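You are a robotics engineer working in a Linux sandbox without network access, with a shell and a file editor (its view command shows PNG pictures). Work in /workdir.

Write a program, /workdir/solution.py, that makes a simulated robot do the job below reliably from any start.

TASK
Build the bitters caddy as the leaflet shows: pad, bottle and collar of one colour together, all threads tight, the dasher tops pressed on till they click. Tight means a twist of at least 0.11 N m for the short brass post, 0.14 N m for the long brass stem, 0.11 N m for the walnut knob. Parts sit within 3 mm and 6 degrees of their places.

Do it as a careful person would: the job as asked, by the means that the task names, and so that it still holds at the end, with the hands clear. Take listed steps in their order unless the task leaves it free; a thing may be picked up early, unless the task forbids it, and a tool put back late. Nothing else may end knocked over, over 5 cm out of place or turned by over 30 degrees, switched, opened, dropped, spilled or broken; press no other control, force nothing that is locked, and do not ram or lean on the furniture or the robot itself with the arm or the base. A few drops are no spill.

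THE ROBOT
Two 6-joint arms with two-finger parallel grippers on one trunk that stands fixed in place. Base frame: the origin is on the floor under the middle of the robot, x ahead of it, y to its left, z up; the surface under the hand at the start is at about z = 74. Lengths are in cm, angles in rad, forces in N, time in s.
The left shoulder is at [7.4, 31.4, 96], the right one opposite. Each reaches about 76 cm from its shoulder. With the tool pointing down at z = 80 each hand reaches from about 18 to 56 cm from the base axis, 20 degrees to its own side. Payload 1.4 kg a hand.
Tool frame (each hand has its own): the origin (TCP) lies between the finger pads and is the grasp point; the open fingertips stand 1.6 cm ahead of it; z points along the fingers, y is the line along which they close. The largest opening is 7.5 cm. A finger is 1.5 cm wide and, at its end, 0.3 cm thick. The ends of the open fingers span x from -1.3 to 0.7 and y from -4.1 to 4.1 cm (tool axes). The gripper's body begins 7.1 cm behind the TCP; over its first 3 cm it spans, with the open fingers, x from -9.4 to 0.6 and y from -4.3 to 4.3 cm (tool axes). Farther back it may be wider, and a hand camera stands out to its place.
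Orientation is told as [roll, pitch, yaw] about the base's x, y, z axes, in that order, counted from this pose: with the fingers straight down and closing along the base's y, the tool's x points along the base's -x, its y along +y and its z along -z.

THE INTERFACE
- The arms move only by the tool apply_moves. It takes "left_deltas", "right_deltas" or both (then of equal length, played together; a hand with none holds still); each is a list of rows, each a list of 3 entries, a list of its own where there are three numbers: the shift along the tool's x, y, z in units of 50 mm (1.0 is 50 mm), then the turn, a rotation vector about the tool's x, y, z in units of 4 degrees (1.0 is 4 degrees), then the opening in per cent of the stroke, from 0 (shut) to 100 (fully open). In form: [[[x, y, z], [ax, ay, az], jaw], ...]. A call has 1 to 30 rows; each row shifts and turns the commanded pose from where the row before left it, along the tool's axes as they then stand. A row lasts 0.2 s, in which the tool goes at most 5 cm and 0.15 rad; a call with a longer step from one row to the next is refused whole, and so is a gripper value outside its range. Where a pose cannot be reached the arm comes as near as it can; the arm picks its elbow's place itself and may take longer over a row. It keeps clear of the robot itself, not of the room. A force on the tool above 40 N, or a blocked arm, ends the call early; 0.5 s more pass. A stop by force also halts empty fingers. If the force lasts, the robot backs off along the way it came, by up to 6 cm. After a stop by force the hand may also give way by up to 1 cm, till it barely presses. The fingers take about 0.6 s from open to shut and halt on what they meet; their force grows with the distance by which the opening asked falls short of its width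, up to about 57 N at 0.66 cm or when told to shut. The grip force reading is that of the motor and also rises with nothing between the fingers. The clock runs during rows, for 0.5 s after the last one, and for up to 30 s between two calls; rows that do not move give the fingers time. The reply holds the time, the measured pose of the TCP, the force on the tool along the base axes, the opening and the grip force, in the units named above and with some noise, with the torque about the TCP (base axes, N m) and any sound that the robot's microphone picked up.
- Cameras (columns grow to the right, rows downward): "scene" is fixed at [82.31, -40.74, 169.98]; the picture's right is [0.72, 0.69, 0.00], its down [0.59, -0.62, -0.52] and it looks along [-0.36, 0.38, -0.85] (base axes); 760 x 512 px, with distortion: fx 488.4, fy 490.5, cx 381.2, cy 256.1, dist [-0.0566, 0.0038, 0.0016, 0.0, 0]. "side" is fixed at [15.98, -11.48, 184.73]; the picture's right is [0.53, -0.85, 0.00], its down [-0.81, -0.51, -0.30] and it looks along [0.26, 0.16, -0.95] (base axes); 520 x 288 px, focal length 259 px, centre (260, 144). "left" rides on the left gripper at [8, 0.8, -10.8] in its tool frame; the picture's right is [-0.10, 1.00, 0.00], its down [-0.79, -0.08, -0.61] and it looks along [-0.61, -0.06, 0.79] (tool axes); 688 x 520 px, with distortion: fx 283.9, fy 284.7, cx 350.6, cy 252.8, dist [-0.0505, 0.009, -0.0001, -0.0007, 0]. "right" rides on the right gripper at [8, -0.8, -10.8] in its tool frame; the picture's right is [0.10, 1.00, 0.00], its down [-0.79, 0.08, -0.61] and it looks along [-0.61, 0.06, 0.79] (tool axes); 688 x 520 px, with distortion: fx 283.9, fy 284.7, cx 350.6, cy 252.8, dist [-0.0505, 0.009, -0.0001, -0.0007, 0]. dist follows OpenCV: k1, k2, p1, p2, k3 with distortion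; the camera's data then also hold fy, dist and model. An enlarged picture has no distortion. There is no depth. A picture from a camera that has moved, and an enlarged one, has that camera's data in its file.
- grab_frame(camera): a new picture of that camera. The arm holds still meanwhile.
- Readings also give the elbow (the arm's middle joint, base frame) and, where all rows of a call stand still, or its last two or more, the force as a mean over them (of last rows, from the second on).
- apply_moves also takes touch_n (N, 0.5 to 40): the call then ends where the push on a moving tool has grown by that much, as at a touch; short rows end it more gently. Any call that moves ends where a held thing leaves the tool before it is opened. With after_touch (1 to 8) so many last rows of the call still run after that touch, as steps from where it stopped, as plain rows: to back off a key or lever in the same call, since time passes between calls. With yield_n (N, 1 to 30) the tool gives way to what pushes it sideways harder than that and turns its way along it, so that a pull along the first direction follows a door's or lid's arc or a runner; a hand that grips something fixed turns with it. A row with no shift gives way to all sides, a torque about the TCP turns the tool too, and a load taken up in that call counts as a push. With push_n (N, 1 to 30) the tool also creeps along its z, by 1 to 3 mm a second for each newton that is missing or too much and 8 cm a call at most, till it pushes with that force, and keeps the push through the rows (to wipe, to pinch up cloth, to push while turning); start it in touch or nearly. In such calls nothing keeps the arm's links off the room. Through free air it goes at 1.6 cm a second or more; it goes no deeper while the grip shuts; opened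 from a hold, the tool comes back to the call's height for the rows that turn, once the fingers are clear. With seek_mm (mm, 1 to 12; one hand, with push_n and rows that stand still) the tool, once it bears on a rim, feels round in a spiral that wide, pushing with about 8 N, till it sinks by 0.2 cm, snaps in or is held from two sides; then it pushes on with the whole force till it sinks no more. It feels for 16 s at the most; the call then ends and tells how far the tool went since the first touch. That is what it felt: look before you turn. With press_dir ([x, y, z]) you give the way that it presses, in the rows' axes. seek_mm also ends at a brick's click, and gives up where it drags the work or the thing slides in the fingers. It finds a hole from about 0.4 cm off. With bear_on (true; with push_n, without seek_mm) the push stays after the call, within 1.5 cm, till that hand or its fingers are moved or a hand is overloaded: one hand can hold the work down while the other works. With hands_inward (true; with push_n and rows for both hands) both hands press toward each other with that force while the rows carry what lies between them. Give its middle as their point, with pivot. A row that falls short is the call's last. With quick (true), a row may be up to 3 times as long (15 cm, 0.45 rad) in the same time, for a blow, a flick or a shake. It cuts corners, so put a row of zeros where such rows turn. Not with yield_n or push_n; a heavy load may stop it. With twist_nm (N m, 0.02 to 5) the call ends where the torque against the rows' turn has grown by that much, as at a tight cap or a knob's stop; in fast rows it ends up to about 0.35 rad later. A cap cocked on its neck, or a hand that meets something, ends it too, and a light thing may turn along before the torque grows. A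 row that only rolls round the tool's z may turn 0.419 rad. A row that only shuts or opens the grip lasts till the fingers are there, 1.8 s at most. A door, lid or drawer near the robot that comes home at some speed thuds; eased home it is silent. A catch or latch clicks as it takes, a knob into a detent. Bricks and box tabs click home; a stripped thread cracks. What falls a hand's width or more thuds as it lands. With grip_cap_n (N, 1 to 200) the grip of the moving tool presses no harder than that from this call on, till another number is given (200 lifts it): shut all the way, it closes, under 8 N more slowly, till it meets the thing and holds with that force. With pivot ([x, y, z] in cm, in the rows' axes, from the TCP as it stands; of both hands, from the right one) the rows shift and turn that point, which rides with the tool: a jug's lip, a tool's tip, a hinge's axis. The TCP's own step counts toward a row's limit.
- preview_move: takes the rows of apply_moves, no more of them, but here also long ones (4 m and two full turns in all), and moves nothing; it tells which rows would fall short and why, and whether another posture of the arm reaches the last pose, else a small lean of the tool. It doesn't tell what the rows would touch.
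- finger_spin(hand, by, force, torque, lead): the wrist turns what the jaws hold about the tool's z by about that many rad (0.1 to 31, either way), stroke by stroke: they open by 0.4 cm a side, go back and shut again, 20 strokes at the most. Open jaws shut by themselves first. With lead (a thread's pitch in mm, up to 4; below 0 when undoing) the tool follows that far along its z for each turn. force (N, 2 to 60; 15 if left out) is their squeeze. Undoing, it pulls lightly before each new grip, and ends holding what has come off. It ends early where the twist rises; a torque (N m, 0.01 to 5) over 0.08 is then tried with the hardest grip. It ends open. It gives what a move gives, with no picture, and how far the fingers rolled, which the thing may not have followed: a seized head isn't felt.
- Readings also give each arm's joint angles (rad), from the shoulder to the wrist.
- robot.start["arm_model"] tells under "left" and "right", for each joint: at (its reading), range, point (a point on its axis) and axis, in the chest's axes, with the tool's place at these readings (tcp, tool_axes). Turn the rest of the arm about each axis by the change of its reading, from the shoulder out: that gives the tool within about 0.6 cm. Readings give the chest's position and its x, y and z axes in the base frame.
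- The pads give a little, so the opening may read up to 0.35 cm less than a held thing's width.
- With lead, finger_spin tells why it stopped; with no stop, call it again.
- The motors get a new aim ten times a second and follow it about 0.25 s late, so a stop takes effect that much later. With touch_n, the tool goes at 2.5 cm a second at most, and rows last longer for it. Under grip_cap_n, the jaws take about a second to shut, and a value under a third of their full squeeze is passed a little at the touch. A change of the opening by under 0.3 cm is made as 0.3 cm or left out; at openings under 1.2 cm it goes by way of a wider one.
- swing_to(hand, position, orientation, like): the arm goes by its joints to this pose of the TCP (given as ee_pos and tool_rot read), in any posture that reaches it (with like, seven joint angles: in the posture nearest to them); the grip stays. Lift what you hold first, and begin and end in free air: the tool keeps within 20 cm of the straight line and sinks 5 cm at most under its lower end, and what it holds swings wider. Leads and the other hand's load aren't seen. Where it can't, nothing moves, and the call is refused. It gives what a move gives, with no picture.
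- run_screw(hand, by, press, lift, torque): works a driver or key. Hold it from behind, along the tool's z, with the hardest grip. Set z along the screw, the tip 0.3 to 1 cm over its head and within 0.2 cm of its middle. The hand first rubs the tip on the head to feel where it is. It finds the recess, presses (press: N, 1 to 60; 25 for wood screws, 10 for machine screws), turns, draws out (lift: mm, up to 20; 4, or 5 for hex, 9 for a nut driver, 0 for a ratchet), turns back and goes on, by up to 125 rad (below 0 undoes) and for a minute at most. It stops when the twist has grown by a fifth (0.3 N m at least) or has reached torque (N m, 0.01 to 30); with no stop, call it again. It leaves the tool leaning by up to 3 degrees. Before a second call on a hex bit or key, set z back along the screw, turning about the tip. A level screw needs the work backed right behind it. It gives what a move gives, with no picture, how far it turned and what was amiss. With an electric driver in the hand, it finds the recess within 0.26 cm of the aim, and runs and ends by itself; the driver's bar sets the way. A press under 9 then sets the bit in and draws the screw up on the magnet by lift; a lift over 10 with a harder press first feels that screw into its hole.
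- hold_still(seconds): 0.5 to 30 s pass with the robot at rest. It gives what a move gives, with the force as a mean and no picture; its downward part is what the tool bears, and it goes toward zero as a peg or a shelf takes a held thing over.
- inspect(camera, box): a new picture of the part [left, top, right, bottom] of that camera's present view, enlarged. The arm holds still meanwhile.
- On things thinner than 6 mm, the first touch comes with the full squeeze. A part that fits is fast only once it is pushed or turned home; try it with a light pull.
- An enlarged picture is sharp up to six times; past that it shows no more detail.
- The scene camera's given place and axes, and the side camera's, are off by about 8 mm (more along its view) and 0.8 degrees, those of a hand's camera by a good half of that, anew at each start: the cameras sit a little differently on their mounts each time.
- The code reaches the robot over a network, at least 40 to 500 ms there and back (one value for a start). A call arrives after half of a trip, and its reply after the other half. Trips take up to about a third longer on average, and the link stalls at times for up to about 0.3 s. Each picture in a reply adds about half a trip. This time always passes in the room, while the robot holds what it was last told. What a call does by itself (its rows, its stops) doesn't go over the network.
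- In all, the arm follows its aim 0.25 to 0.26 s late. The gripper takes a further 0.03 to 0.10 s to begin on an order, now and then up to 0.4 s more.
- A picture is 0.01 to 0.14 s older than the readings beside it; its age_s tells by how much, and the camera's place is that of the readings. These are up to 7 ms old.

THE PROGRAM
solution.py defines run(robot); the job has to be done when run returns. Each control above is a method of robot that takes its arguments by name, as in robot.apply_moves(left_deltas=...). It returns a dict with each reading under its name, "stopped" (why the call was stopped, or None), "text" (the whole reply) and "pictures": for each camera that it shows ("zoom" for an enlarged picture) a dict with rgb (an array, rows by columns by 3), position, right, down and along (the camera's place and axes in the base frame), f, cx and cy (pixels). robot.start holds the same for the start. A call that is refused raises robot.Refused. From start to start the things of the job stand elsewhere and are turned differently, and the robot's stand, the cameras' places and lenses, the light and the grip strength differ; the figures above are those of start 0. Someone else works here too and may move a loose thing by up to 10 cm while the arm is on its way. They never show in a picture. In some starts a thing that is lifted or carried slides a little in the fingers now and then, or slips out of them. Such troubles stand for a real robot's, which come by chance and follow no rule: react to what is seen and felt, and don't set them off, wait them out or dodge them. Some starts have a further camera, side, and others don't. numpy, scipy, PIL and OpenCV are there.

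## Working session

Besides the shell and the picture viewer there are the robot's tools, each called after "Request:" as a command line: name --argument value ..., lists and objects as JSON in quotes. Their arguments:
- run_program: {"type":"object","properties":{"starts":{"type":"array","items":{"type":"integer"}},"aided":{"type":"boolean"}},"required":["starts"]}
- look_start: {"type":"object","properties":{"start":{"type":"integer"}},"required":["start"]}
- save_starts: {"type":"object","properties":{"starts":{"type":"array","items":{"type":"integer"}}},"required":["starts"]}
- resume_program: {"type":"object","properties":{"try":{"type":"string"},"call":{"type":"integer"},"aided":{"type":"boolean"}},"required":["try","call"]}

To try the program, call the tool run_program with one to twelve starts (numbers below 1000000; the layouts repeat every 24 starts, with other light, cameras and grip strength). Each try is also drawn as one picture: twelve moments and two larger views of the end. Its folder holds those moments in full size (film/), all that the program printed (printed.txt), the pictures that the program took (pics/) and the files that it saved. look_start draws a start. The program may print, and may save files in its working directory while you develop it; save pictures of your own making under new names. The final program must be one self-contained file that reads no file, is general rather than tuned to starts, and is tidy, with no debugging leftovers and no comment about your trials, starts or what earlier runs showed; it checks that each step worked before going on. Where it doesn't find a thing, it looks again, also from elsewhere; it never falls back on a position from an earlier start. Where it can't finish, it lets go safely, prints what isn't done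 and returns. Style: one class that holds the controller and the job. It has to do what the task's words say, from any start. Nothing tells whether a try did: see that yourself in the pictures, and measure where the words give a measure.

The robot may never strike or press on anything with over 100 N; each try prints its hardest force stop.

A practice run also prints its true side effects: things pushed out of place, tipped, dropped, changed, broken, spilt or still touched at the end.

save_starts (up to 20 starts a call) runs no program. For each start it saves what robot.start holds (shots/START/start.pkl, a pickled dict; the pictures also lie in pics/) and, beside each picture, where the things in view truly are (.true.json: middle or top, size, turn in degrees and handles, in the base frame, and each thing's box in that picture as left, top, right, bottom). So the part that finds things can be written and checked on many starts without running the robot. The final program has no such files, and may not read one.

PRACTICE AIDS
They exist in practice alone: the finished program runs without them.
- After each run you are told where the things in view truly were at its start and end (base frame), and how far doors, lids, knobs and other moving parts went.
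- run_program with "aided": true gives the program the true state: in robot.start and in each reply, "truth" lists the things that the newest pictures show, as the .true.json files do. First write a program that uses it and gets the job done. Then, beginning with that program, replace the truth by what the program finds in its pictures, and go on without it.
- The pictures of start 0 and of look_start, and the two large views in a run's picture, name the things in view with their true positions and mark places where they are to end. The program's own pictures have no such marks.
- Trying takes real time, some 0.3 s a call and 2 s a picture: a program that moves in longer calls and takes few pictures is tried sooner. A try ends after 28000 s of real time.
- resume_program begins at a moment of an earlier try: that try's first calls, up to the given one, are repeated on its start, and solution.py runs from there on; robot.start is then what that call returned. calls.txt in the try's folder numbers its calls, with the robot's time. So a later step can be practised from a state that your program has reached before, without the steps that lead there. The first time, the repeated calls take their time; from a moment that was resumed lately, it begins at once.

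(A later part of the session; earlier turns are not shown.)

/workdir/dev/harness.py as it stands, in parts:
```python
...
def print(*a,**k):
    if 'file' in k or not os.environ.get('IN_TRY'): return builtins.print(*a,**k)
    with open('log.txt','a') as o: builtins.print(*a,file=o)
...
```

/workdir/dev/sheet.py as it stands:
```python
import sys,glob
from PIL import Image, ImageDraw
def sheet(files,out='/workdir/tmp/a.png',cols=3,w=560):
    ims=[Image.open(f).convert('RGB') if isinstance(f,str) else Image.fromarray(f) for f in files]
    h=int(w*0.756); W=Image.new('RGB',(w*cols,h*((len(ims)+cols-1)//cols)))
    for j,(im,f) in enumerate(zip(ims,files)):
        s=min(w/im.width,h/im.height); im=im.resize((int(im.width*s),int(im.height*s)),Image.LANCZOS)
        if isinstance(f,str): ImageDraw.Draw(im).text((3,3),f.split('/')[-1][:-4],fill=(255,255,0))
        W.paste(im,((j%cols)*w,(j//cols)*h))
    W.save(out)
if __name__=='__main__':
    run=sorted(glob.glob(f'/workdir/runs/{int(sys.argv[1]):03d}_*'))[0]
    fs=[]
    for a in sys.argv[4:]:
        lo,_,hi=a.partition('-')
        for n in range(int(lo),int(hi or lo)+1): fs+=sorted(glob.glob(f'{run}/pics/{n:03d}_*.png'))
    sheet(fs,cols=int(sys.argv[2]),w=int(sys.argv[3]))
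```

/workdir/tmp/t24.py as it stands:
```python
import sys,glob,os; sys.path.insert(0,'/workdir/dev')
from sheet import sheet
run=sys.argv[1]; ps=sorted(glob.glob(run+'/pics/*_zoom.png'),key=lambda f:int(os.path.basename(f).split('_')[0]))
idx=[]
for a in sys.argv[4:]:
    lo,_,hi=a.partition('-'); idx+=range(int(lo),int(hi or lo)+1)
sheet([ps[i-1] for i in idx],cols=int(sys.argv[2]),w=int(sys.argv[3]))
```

```bash
cd /workdir; cat src/55_finding.py
```

```text
    # ---- Finding the parts ----

    def likely_places(self, shot, part, tilt):
        """The poses at which the part might rest in the picture with this tilt, likeliest first."""
        shape = part.shape
        turns = np.arange(32) * np.pi / 16 if tilt else np.arange(15 if part.kind == "plate" else 1) * np.pi / 30
        rests = spin(Z, turns) @ resting(shape, tilt)
        tinted = cv2.blur(self.tinted(shot, part.colour), (41, 41))
        # A part that lies and has no colour is told from a tray's rim by having edges all ways.
        cornered = cv2.cornerMinEigenVal(shot.image.mean(2), 31).clip(0) ** 0.5 if tilt and not part.colour else None
        shifts, rows = grid(*[np.arange(-14, 14) / 4] * 2, [0]), [np.zeros((0, 5))]
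        for tile in grid(np.arange(21, 70, 7), np.arange(-63, 71, 7), [TRAY - 0.25]):
            pixels = project(shot, tile + shifts + moved(rests[0], [shape.middle]))
            kept = sample(tinted, pixels)[:, 0] > 0.05
            if kept.any():
                scores = np.array([self.scan(shot, shape, at, shifts[kept], 0.25, [shot.hand])
                                   for at in pose(tile) @ rests])
                weights = 1 if cornered is None else sample(cornered, pixels[kept])[:, 0]
                rows.append(np.c_[scores.max(0) * weights, scores.argmax(0), tile + shifts[kept]])
        rows = np.vstack(rows)
        for best in itertools.islice(peaks(rows[:, 0], rows[:, 2:], 1.5), 30):
            yield pose(rows[best, 2:]) @ rests[int(rows[best, 1])]

    def room_for(self, part, frame):
        """Whether the part can be at this pose, given that it may have pushed much smaller ones aside."""
        others = [other for other in self.known(part) if other.on or other.shape.radius > 0.5 * part.shape.radius]
        return self.clearance(part.shape, frame[None], others, 0)[0] > -0.2

    def sightings(self, shot, part, tilt):
        """The part's likeliest resting poses that no other part takes, each with how surely the picture shows it."""
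        def shown(frame):
            return self.room_for(part, frame) * in_view(shot, moved(frame, part.shape.cloud), covers).mean()

        covers, turns = [shot.hand, *self.known(part)], np.r_[NUDGES, NUDGES + np.pi] if part.colour else HEADINGS
        places = (frame for frame in self.likely_places(shot, part, tilt) if shown(frame) > 0.6)
        for frame in itertools.islice(places, 5):
            frame, sure = self.compare(shot, part, frame, 1.3, AT_REST, turns)
            if part.kind == "plate" and 0.25 < sure < 0.85:  # one side may rest on a tray's rim or another part
                propped = surest(self.compare(shot, part, frame @ pose(4 * norm(slope) * Z, slope), 1.3, PROPPED)
                                 for slope in grid(*[[0, 0.14, -0.14]] * 2, [0]))
                frame, sure = propped if propped[1] > sure + 0.15 else (frame, sure)
            yield frame, sure * min(1, shown(frame) / 0.9)

    def recognise(self, shots, part, least, fallen, within=np.inf):
        """Gives a missing part the pose that the pictures show best, if they show it well enough."""
        best = None, least
        for tilt, shot in itertools.product([0] + FALLEN.get(part.kind, []) * fallen, shots):
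            if best[1] < 0.95:
                best = surest([best, *(found for found in self.sightings(shot, part, tilt)
                                       if norm(found[0][:2, 3] - part.last_seen) < within)])
        part.pose = best[0]

    def overview(self, at, turn):
        """A list with a wide picture of the table round a place, or an empty one if no hand can take it."""
        arm = self.left if at[1] > WORK[1] else self.right
        self.park(self.other(arm))
        point = np.r_[at, TRAY + 1]
        if not self.view(arm, point, 36, turn, 0, TRAY + 14):
            return []
        return [self.look(arm, point + grid([-9, 9], [-9, 9], [0]), 4)]

    def survey(self):
        """Looks the table over, and knows the loose parts anew by the pictures, the most telling kinds first."""
        shots = [shot for at in LOOKOUTS for shot in self.overview(at, 0)]
        loose = [part for part in self.parts if not part.on]
        for part in loose:
            self.lose(part)
        for part in sorted(loose, key=lambda part: list(KINDS).index(part.kind)):
            self.recognise(shots, part, 0.7, part.colour == "brass")

    def search(self, part, turn, least, fallen):
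        """Looks for a part outward from where it was last seen, and for what it has pushed aside."""
        places = sorted([*LOOKOUTS, (50, 3), (28, -12), (28, 14)], key=lambda at: norm(at - part.last_seen))
        around = part.last_seen + [(0, 0), (0, 9), (0, -9), (8, 0), (-8, 0)]
        for at in [*around.clip([27, -55], [60, 60]), *places]:
            shots = self.overview(at, turn)
            self.recognise(shots, part, least, fallen)
            if part.pose is not None and lies(part.pose) and not part.colour:  # clutter may look like it from one side
                others = self.overview(part.pose[:2, 3], -turn)
                if not any(self.sight(shot, part, 1.3, AT_REST, 0.52) for shot in others):
                    part.pose = None
            if part.pose is not None:
                for other in self.known(part):
                    if not (other.on or self.room_for(other, other.pose)):
                        self.lose(other)
                        self.recognise(shots, other, 0.7, bool(other.colour))
                return

    def find(self, part):
        """Searches from ever more sides, and in between sorts out anew which of the loose parts is which."""
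        for turn, least, fallen in ((0, 0.85, bool(part.colour)), (0.7, 0.7, True), (-0.7, 0.6, True)):
            if part.pose is None and part.vain_searches < 10:
                self.search(part, turn, least, fallen)
                if part.pose is None:
                    part.vain_searches += 1
                    self.survey()
        if part.pose is None:
            raise RuntimeError(f"the {part.name} isn't to be found")

    def find_caddy(self, arm):
        """Looks for what is built so far from further off, in case it has been pushed or turned."""
        for turn in (0, 0.8, -0.8):
            point = self.base.pose[:3, 3] + 4 * Z
            if self.view(arm, point, 38, turn, 0, TABLE + 22):
                shot = self.look(arm, point + grid([-8, 8], [-8, 8], [0]), 10)
                if self.sight_caddy(shot, 11, sorted(np.arange(-7, 8) * 0.1, key=abs)):
                    return
        raise RuntimeError("the caddy isn't to be found")

    @staticmethod
    def lose(part):
        if part.pose is not None:
            part.last_seen = part.pose[:2, 3]
        part.pose, part.on, part.done, part.hemmed = None, False, False, False
```

```bash
cd /workdir; n=$(awk '$4=="inspect" && $1<=139' runs/050_start233/calls.txt | wc -l); echo $n; cd dev; python3 ../tmp/t24.py /workdir/runs/050_start233 4 400 $((n-2))-$((n+9)); echo done
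```

```text
41
done
```

View /workdir/tmp/a.png

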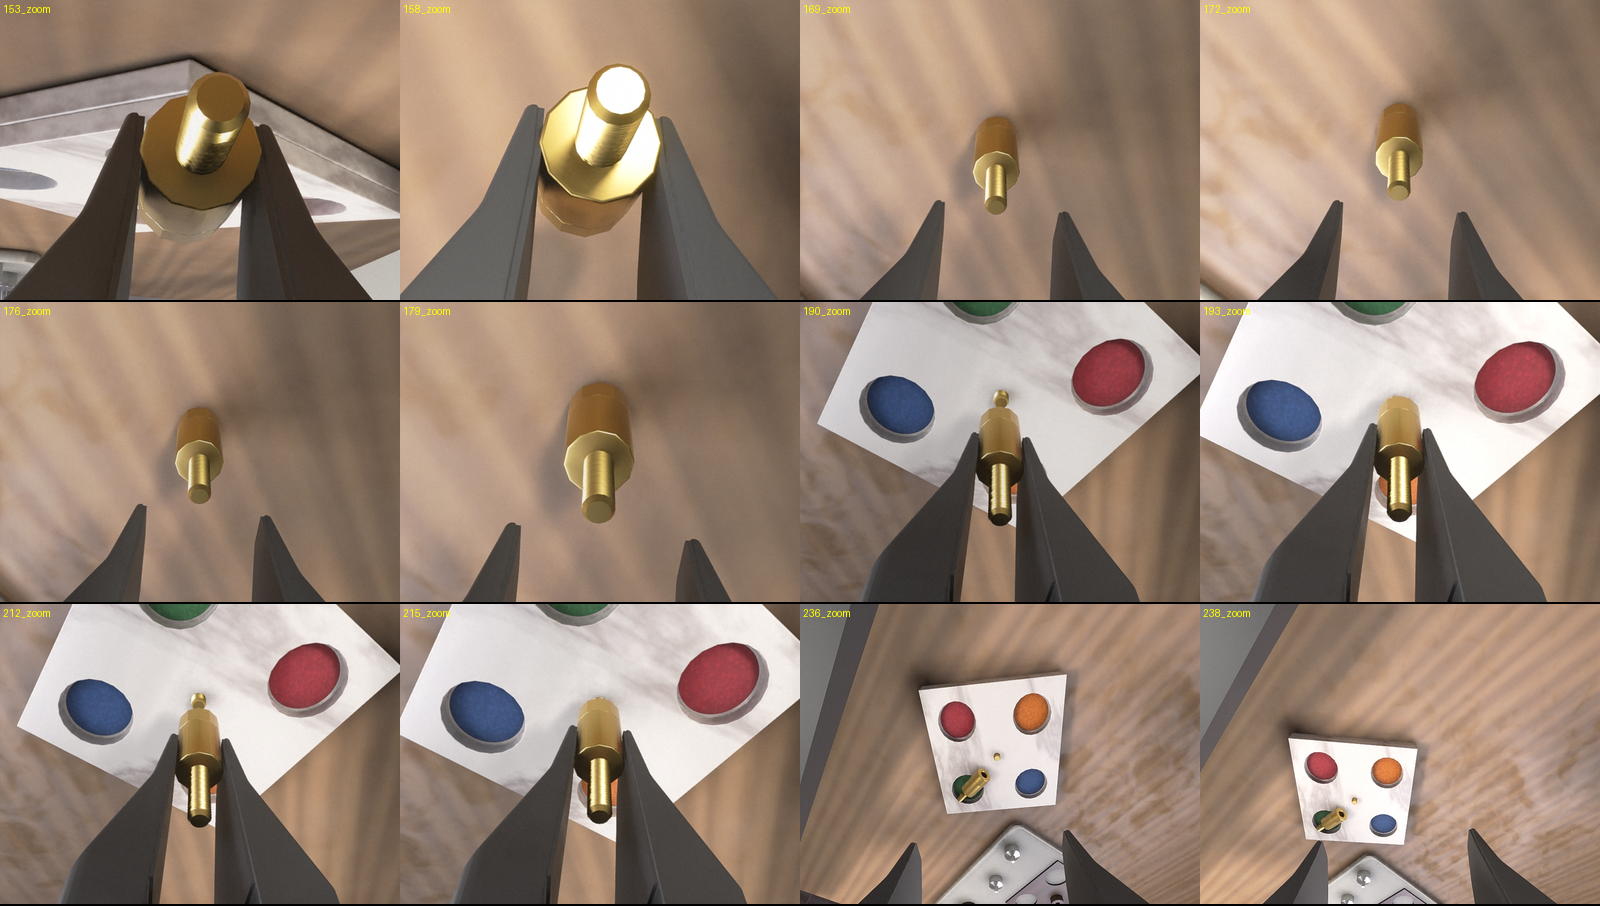

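```bash
cd /workdir/dev; python3 - <<'E'
import sys,glob,os
sys.path.insert(0,'/workdir/dev')
from sheet import sheet
ps=[]
for s in [232]+list(range(234,244)):
    z=sorted(glob.glob(f'/workdir/runs/050_start{s}/pics/*_zoom.png'),key=lambda f:int(os.path.basename(f).split('_')[0]))
    ps.append(z[-1])
sheet(ps,cols=4,w=420)
E
cd /workdir; grep -n "tell(\|probe(\|truth\|open(\|pickle\|self\._s\b" solution.py; grep -n "print(" solution.py; grep -n -i "start [0-9]\|trial\|earlier run\|debug\|TODO" solution.py; grep -n "^class \|^def \|^import \|^from " solution.py | tr '\n' ';' | cut -c1-1800; python3 -c "import ast;ast.parse(open('solution.py').read());print('ok')"; sed -n 1,30p solution.py
```

```text
1327:                print("Setback:", setback)
1352:            print("Giving up:", trouble)
1357:            print("The hands aren't clear:", trouble)
1359:        print("Not done: " + ", ".join(missing) if missing else "The caddy is built.")
6:import itertools;7:from functools import lru_cache;8:from types import SimpleNamespace as Record;10:import cv2;11:import numpy as np;12:from numpy.linalg import inv, norm;13:from scipy.optimize import least_squares;14:from scipy.spatial import ConvexHull;15:from scipy.spatial.transform import Rotation;24:def pose(at=(0, 0, 0), turn=(0, 0, 0)):;33:def spin(axis, angles):;37:def moved(frame, points):;41:def difference(start, end):;48:def stepped(start, steps):;53:def grid(*axes):;57:def lathe(*profile, at=(0, 0), sides=48):;63:def along_edges(starts, ends, count):;73:def solid(pieces, holes=()):;91:def resting(shape, tilt):;97:def lies(frame):;101:def hidden(shape, points, eye):;119:def outside(shape, points):;124:def project(shot, points):;129:def in_view(shot, points, covers):;142:def peaks(scores, places, apart):;151:def surest(findings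):;156:def sample(image, pixels):;161:def kinematics(chain, joints):;172:def joints_for(chain, tools, joints, limits=(-9, 9)):;186:def aimed(point, heading, lean, spot):;239:def hand_shape(width, tips_only=False):;264:class CaddyBuilder:;1362:def run(robot):;
ok
"""Builds the bitters caddy with two soft arms, guided by their hand cameras.

Lengths are in cm, angles in rad, and a pose is a 4 x 4 matrix. Every part is a solid model whose
edges are fitted to the pictures. The same models tell what hides what, and what would touch what.
"""
import itertools
from functools import lru_cache
from types import SimpleNamespace as Record

import cv2
import numpy as np
from numpy.linalg import inv, norm
from scipy.optimize import least_squares
from scipy.spatial import ConvexHull
from scipy.spatial.transform import Rotation

X, Y, Z = np.eye(3)
LEVEL = np.array([X, Y])
QUARTERS, HEADINGS = np.arange(4) * np.pi / 2, np.arange(24) * np.pi / 12
NUDGES = np.array([0, 0.07, -0.07, 0.16, -0.16])
FINGERS_DOWN = np.diag([-1.0, 1.0, -1.0, 1.0])


def pose(at=(0, 0, 0), turn=(0, 0, 0)):
    """The pose, or poses, with this origin and rotation vector."""
    at, turn = np.broadcast_arrays(np.array(at, float), np.array(turn, float))
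    result = np.tile(np.eye(4), at.shape[:-1] + (1, 1))
    result[..., :3, 3] = at
    result[..., :3, :3] = Rotation.from_rotvec(turn.reshape(-1, 3).copy()).as_matrix().reshape(at.shape + (3,))
    return result
```

View /workdir/tmp/a.png

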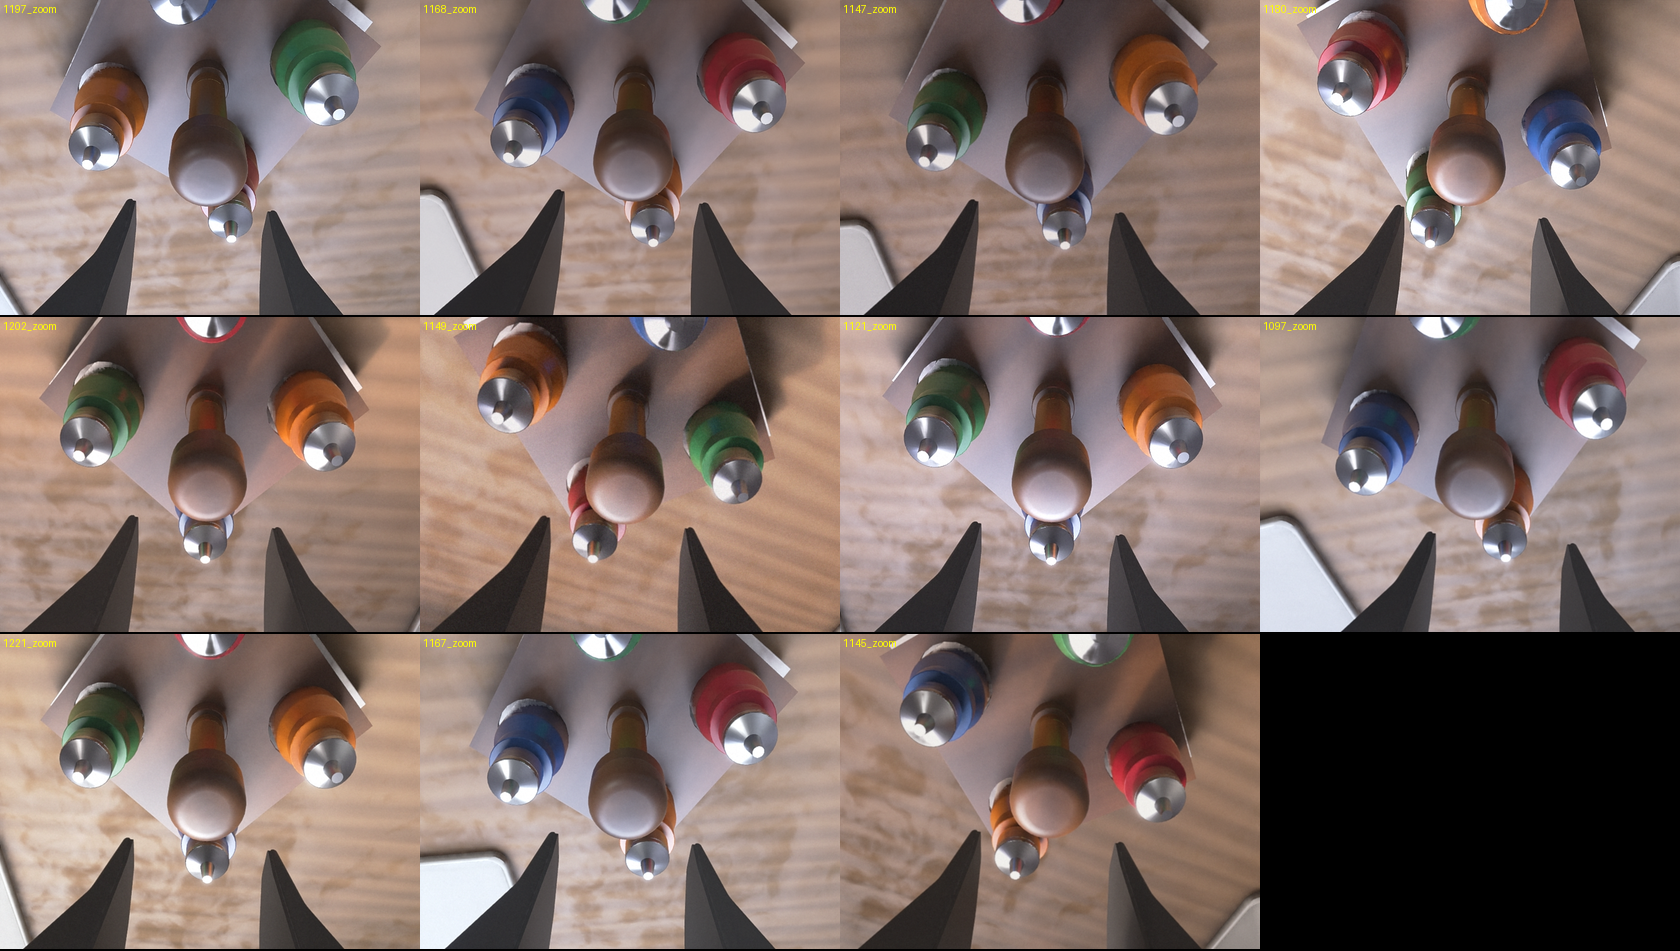

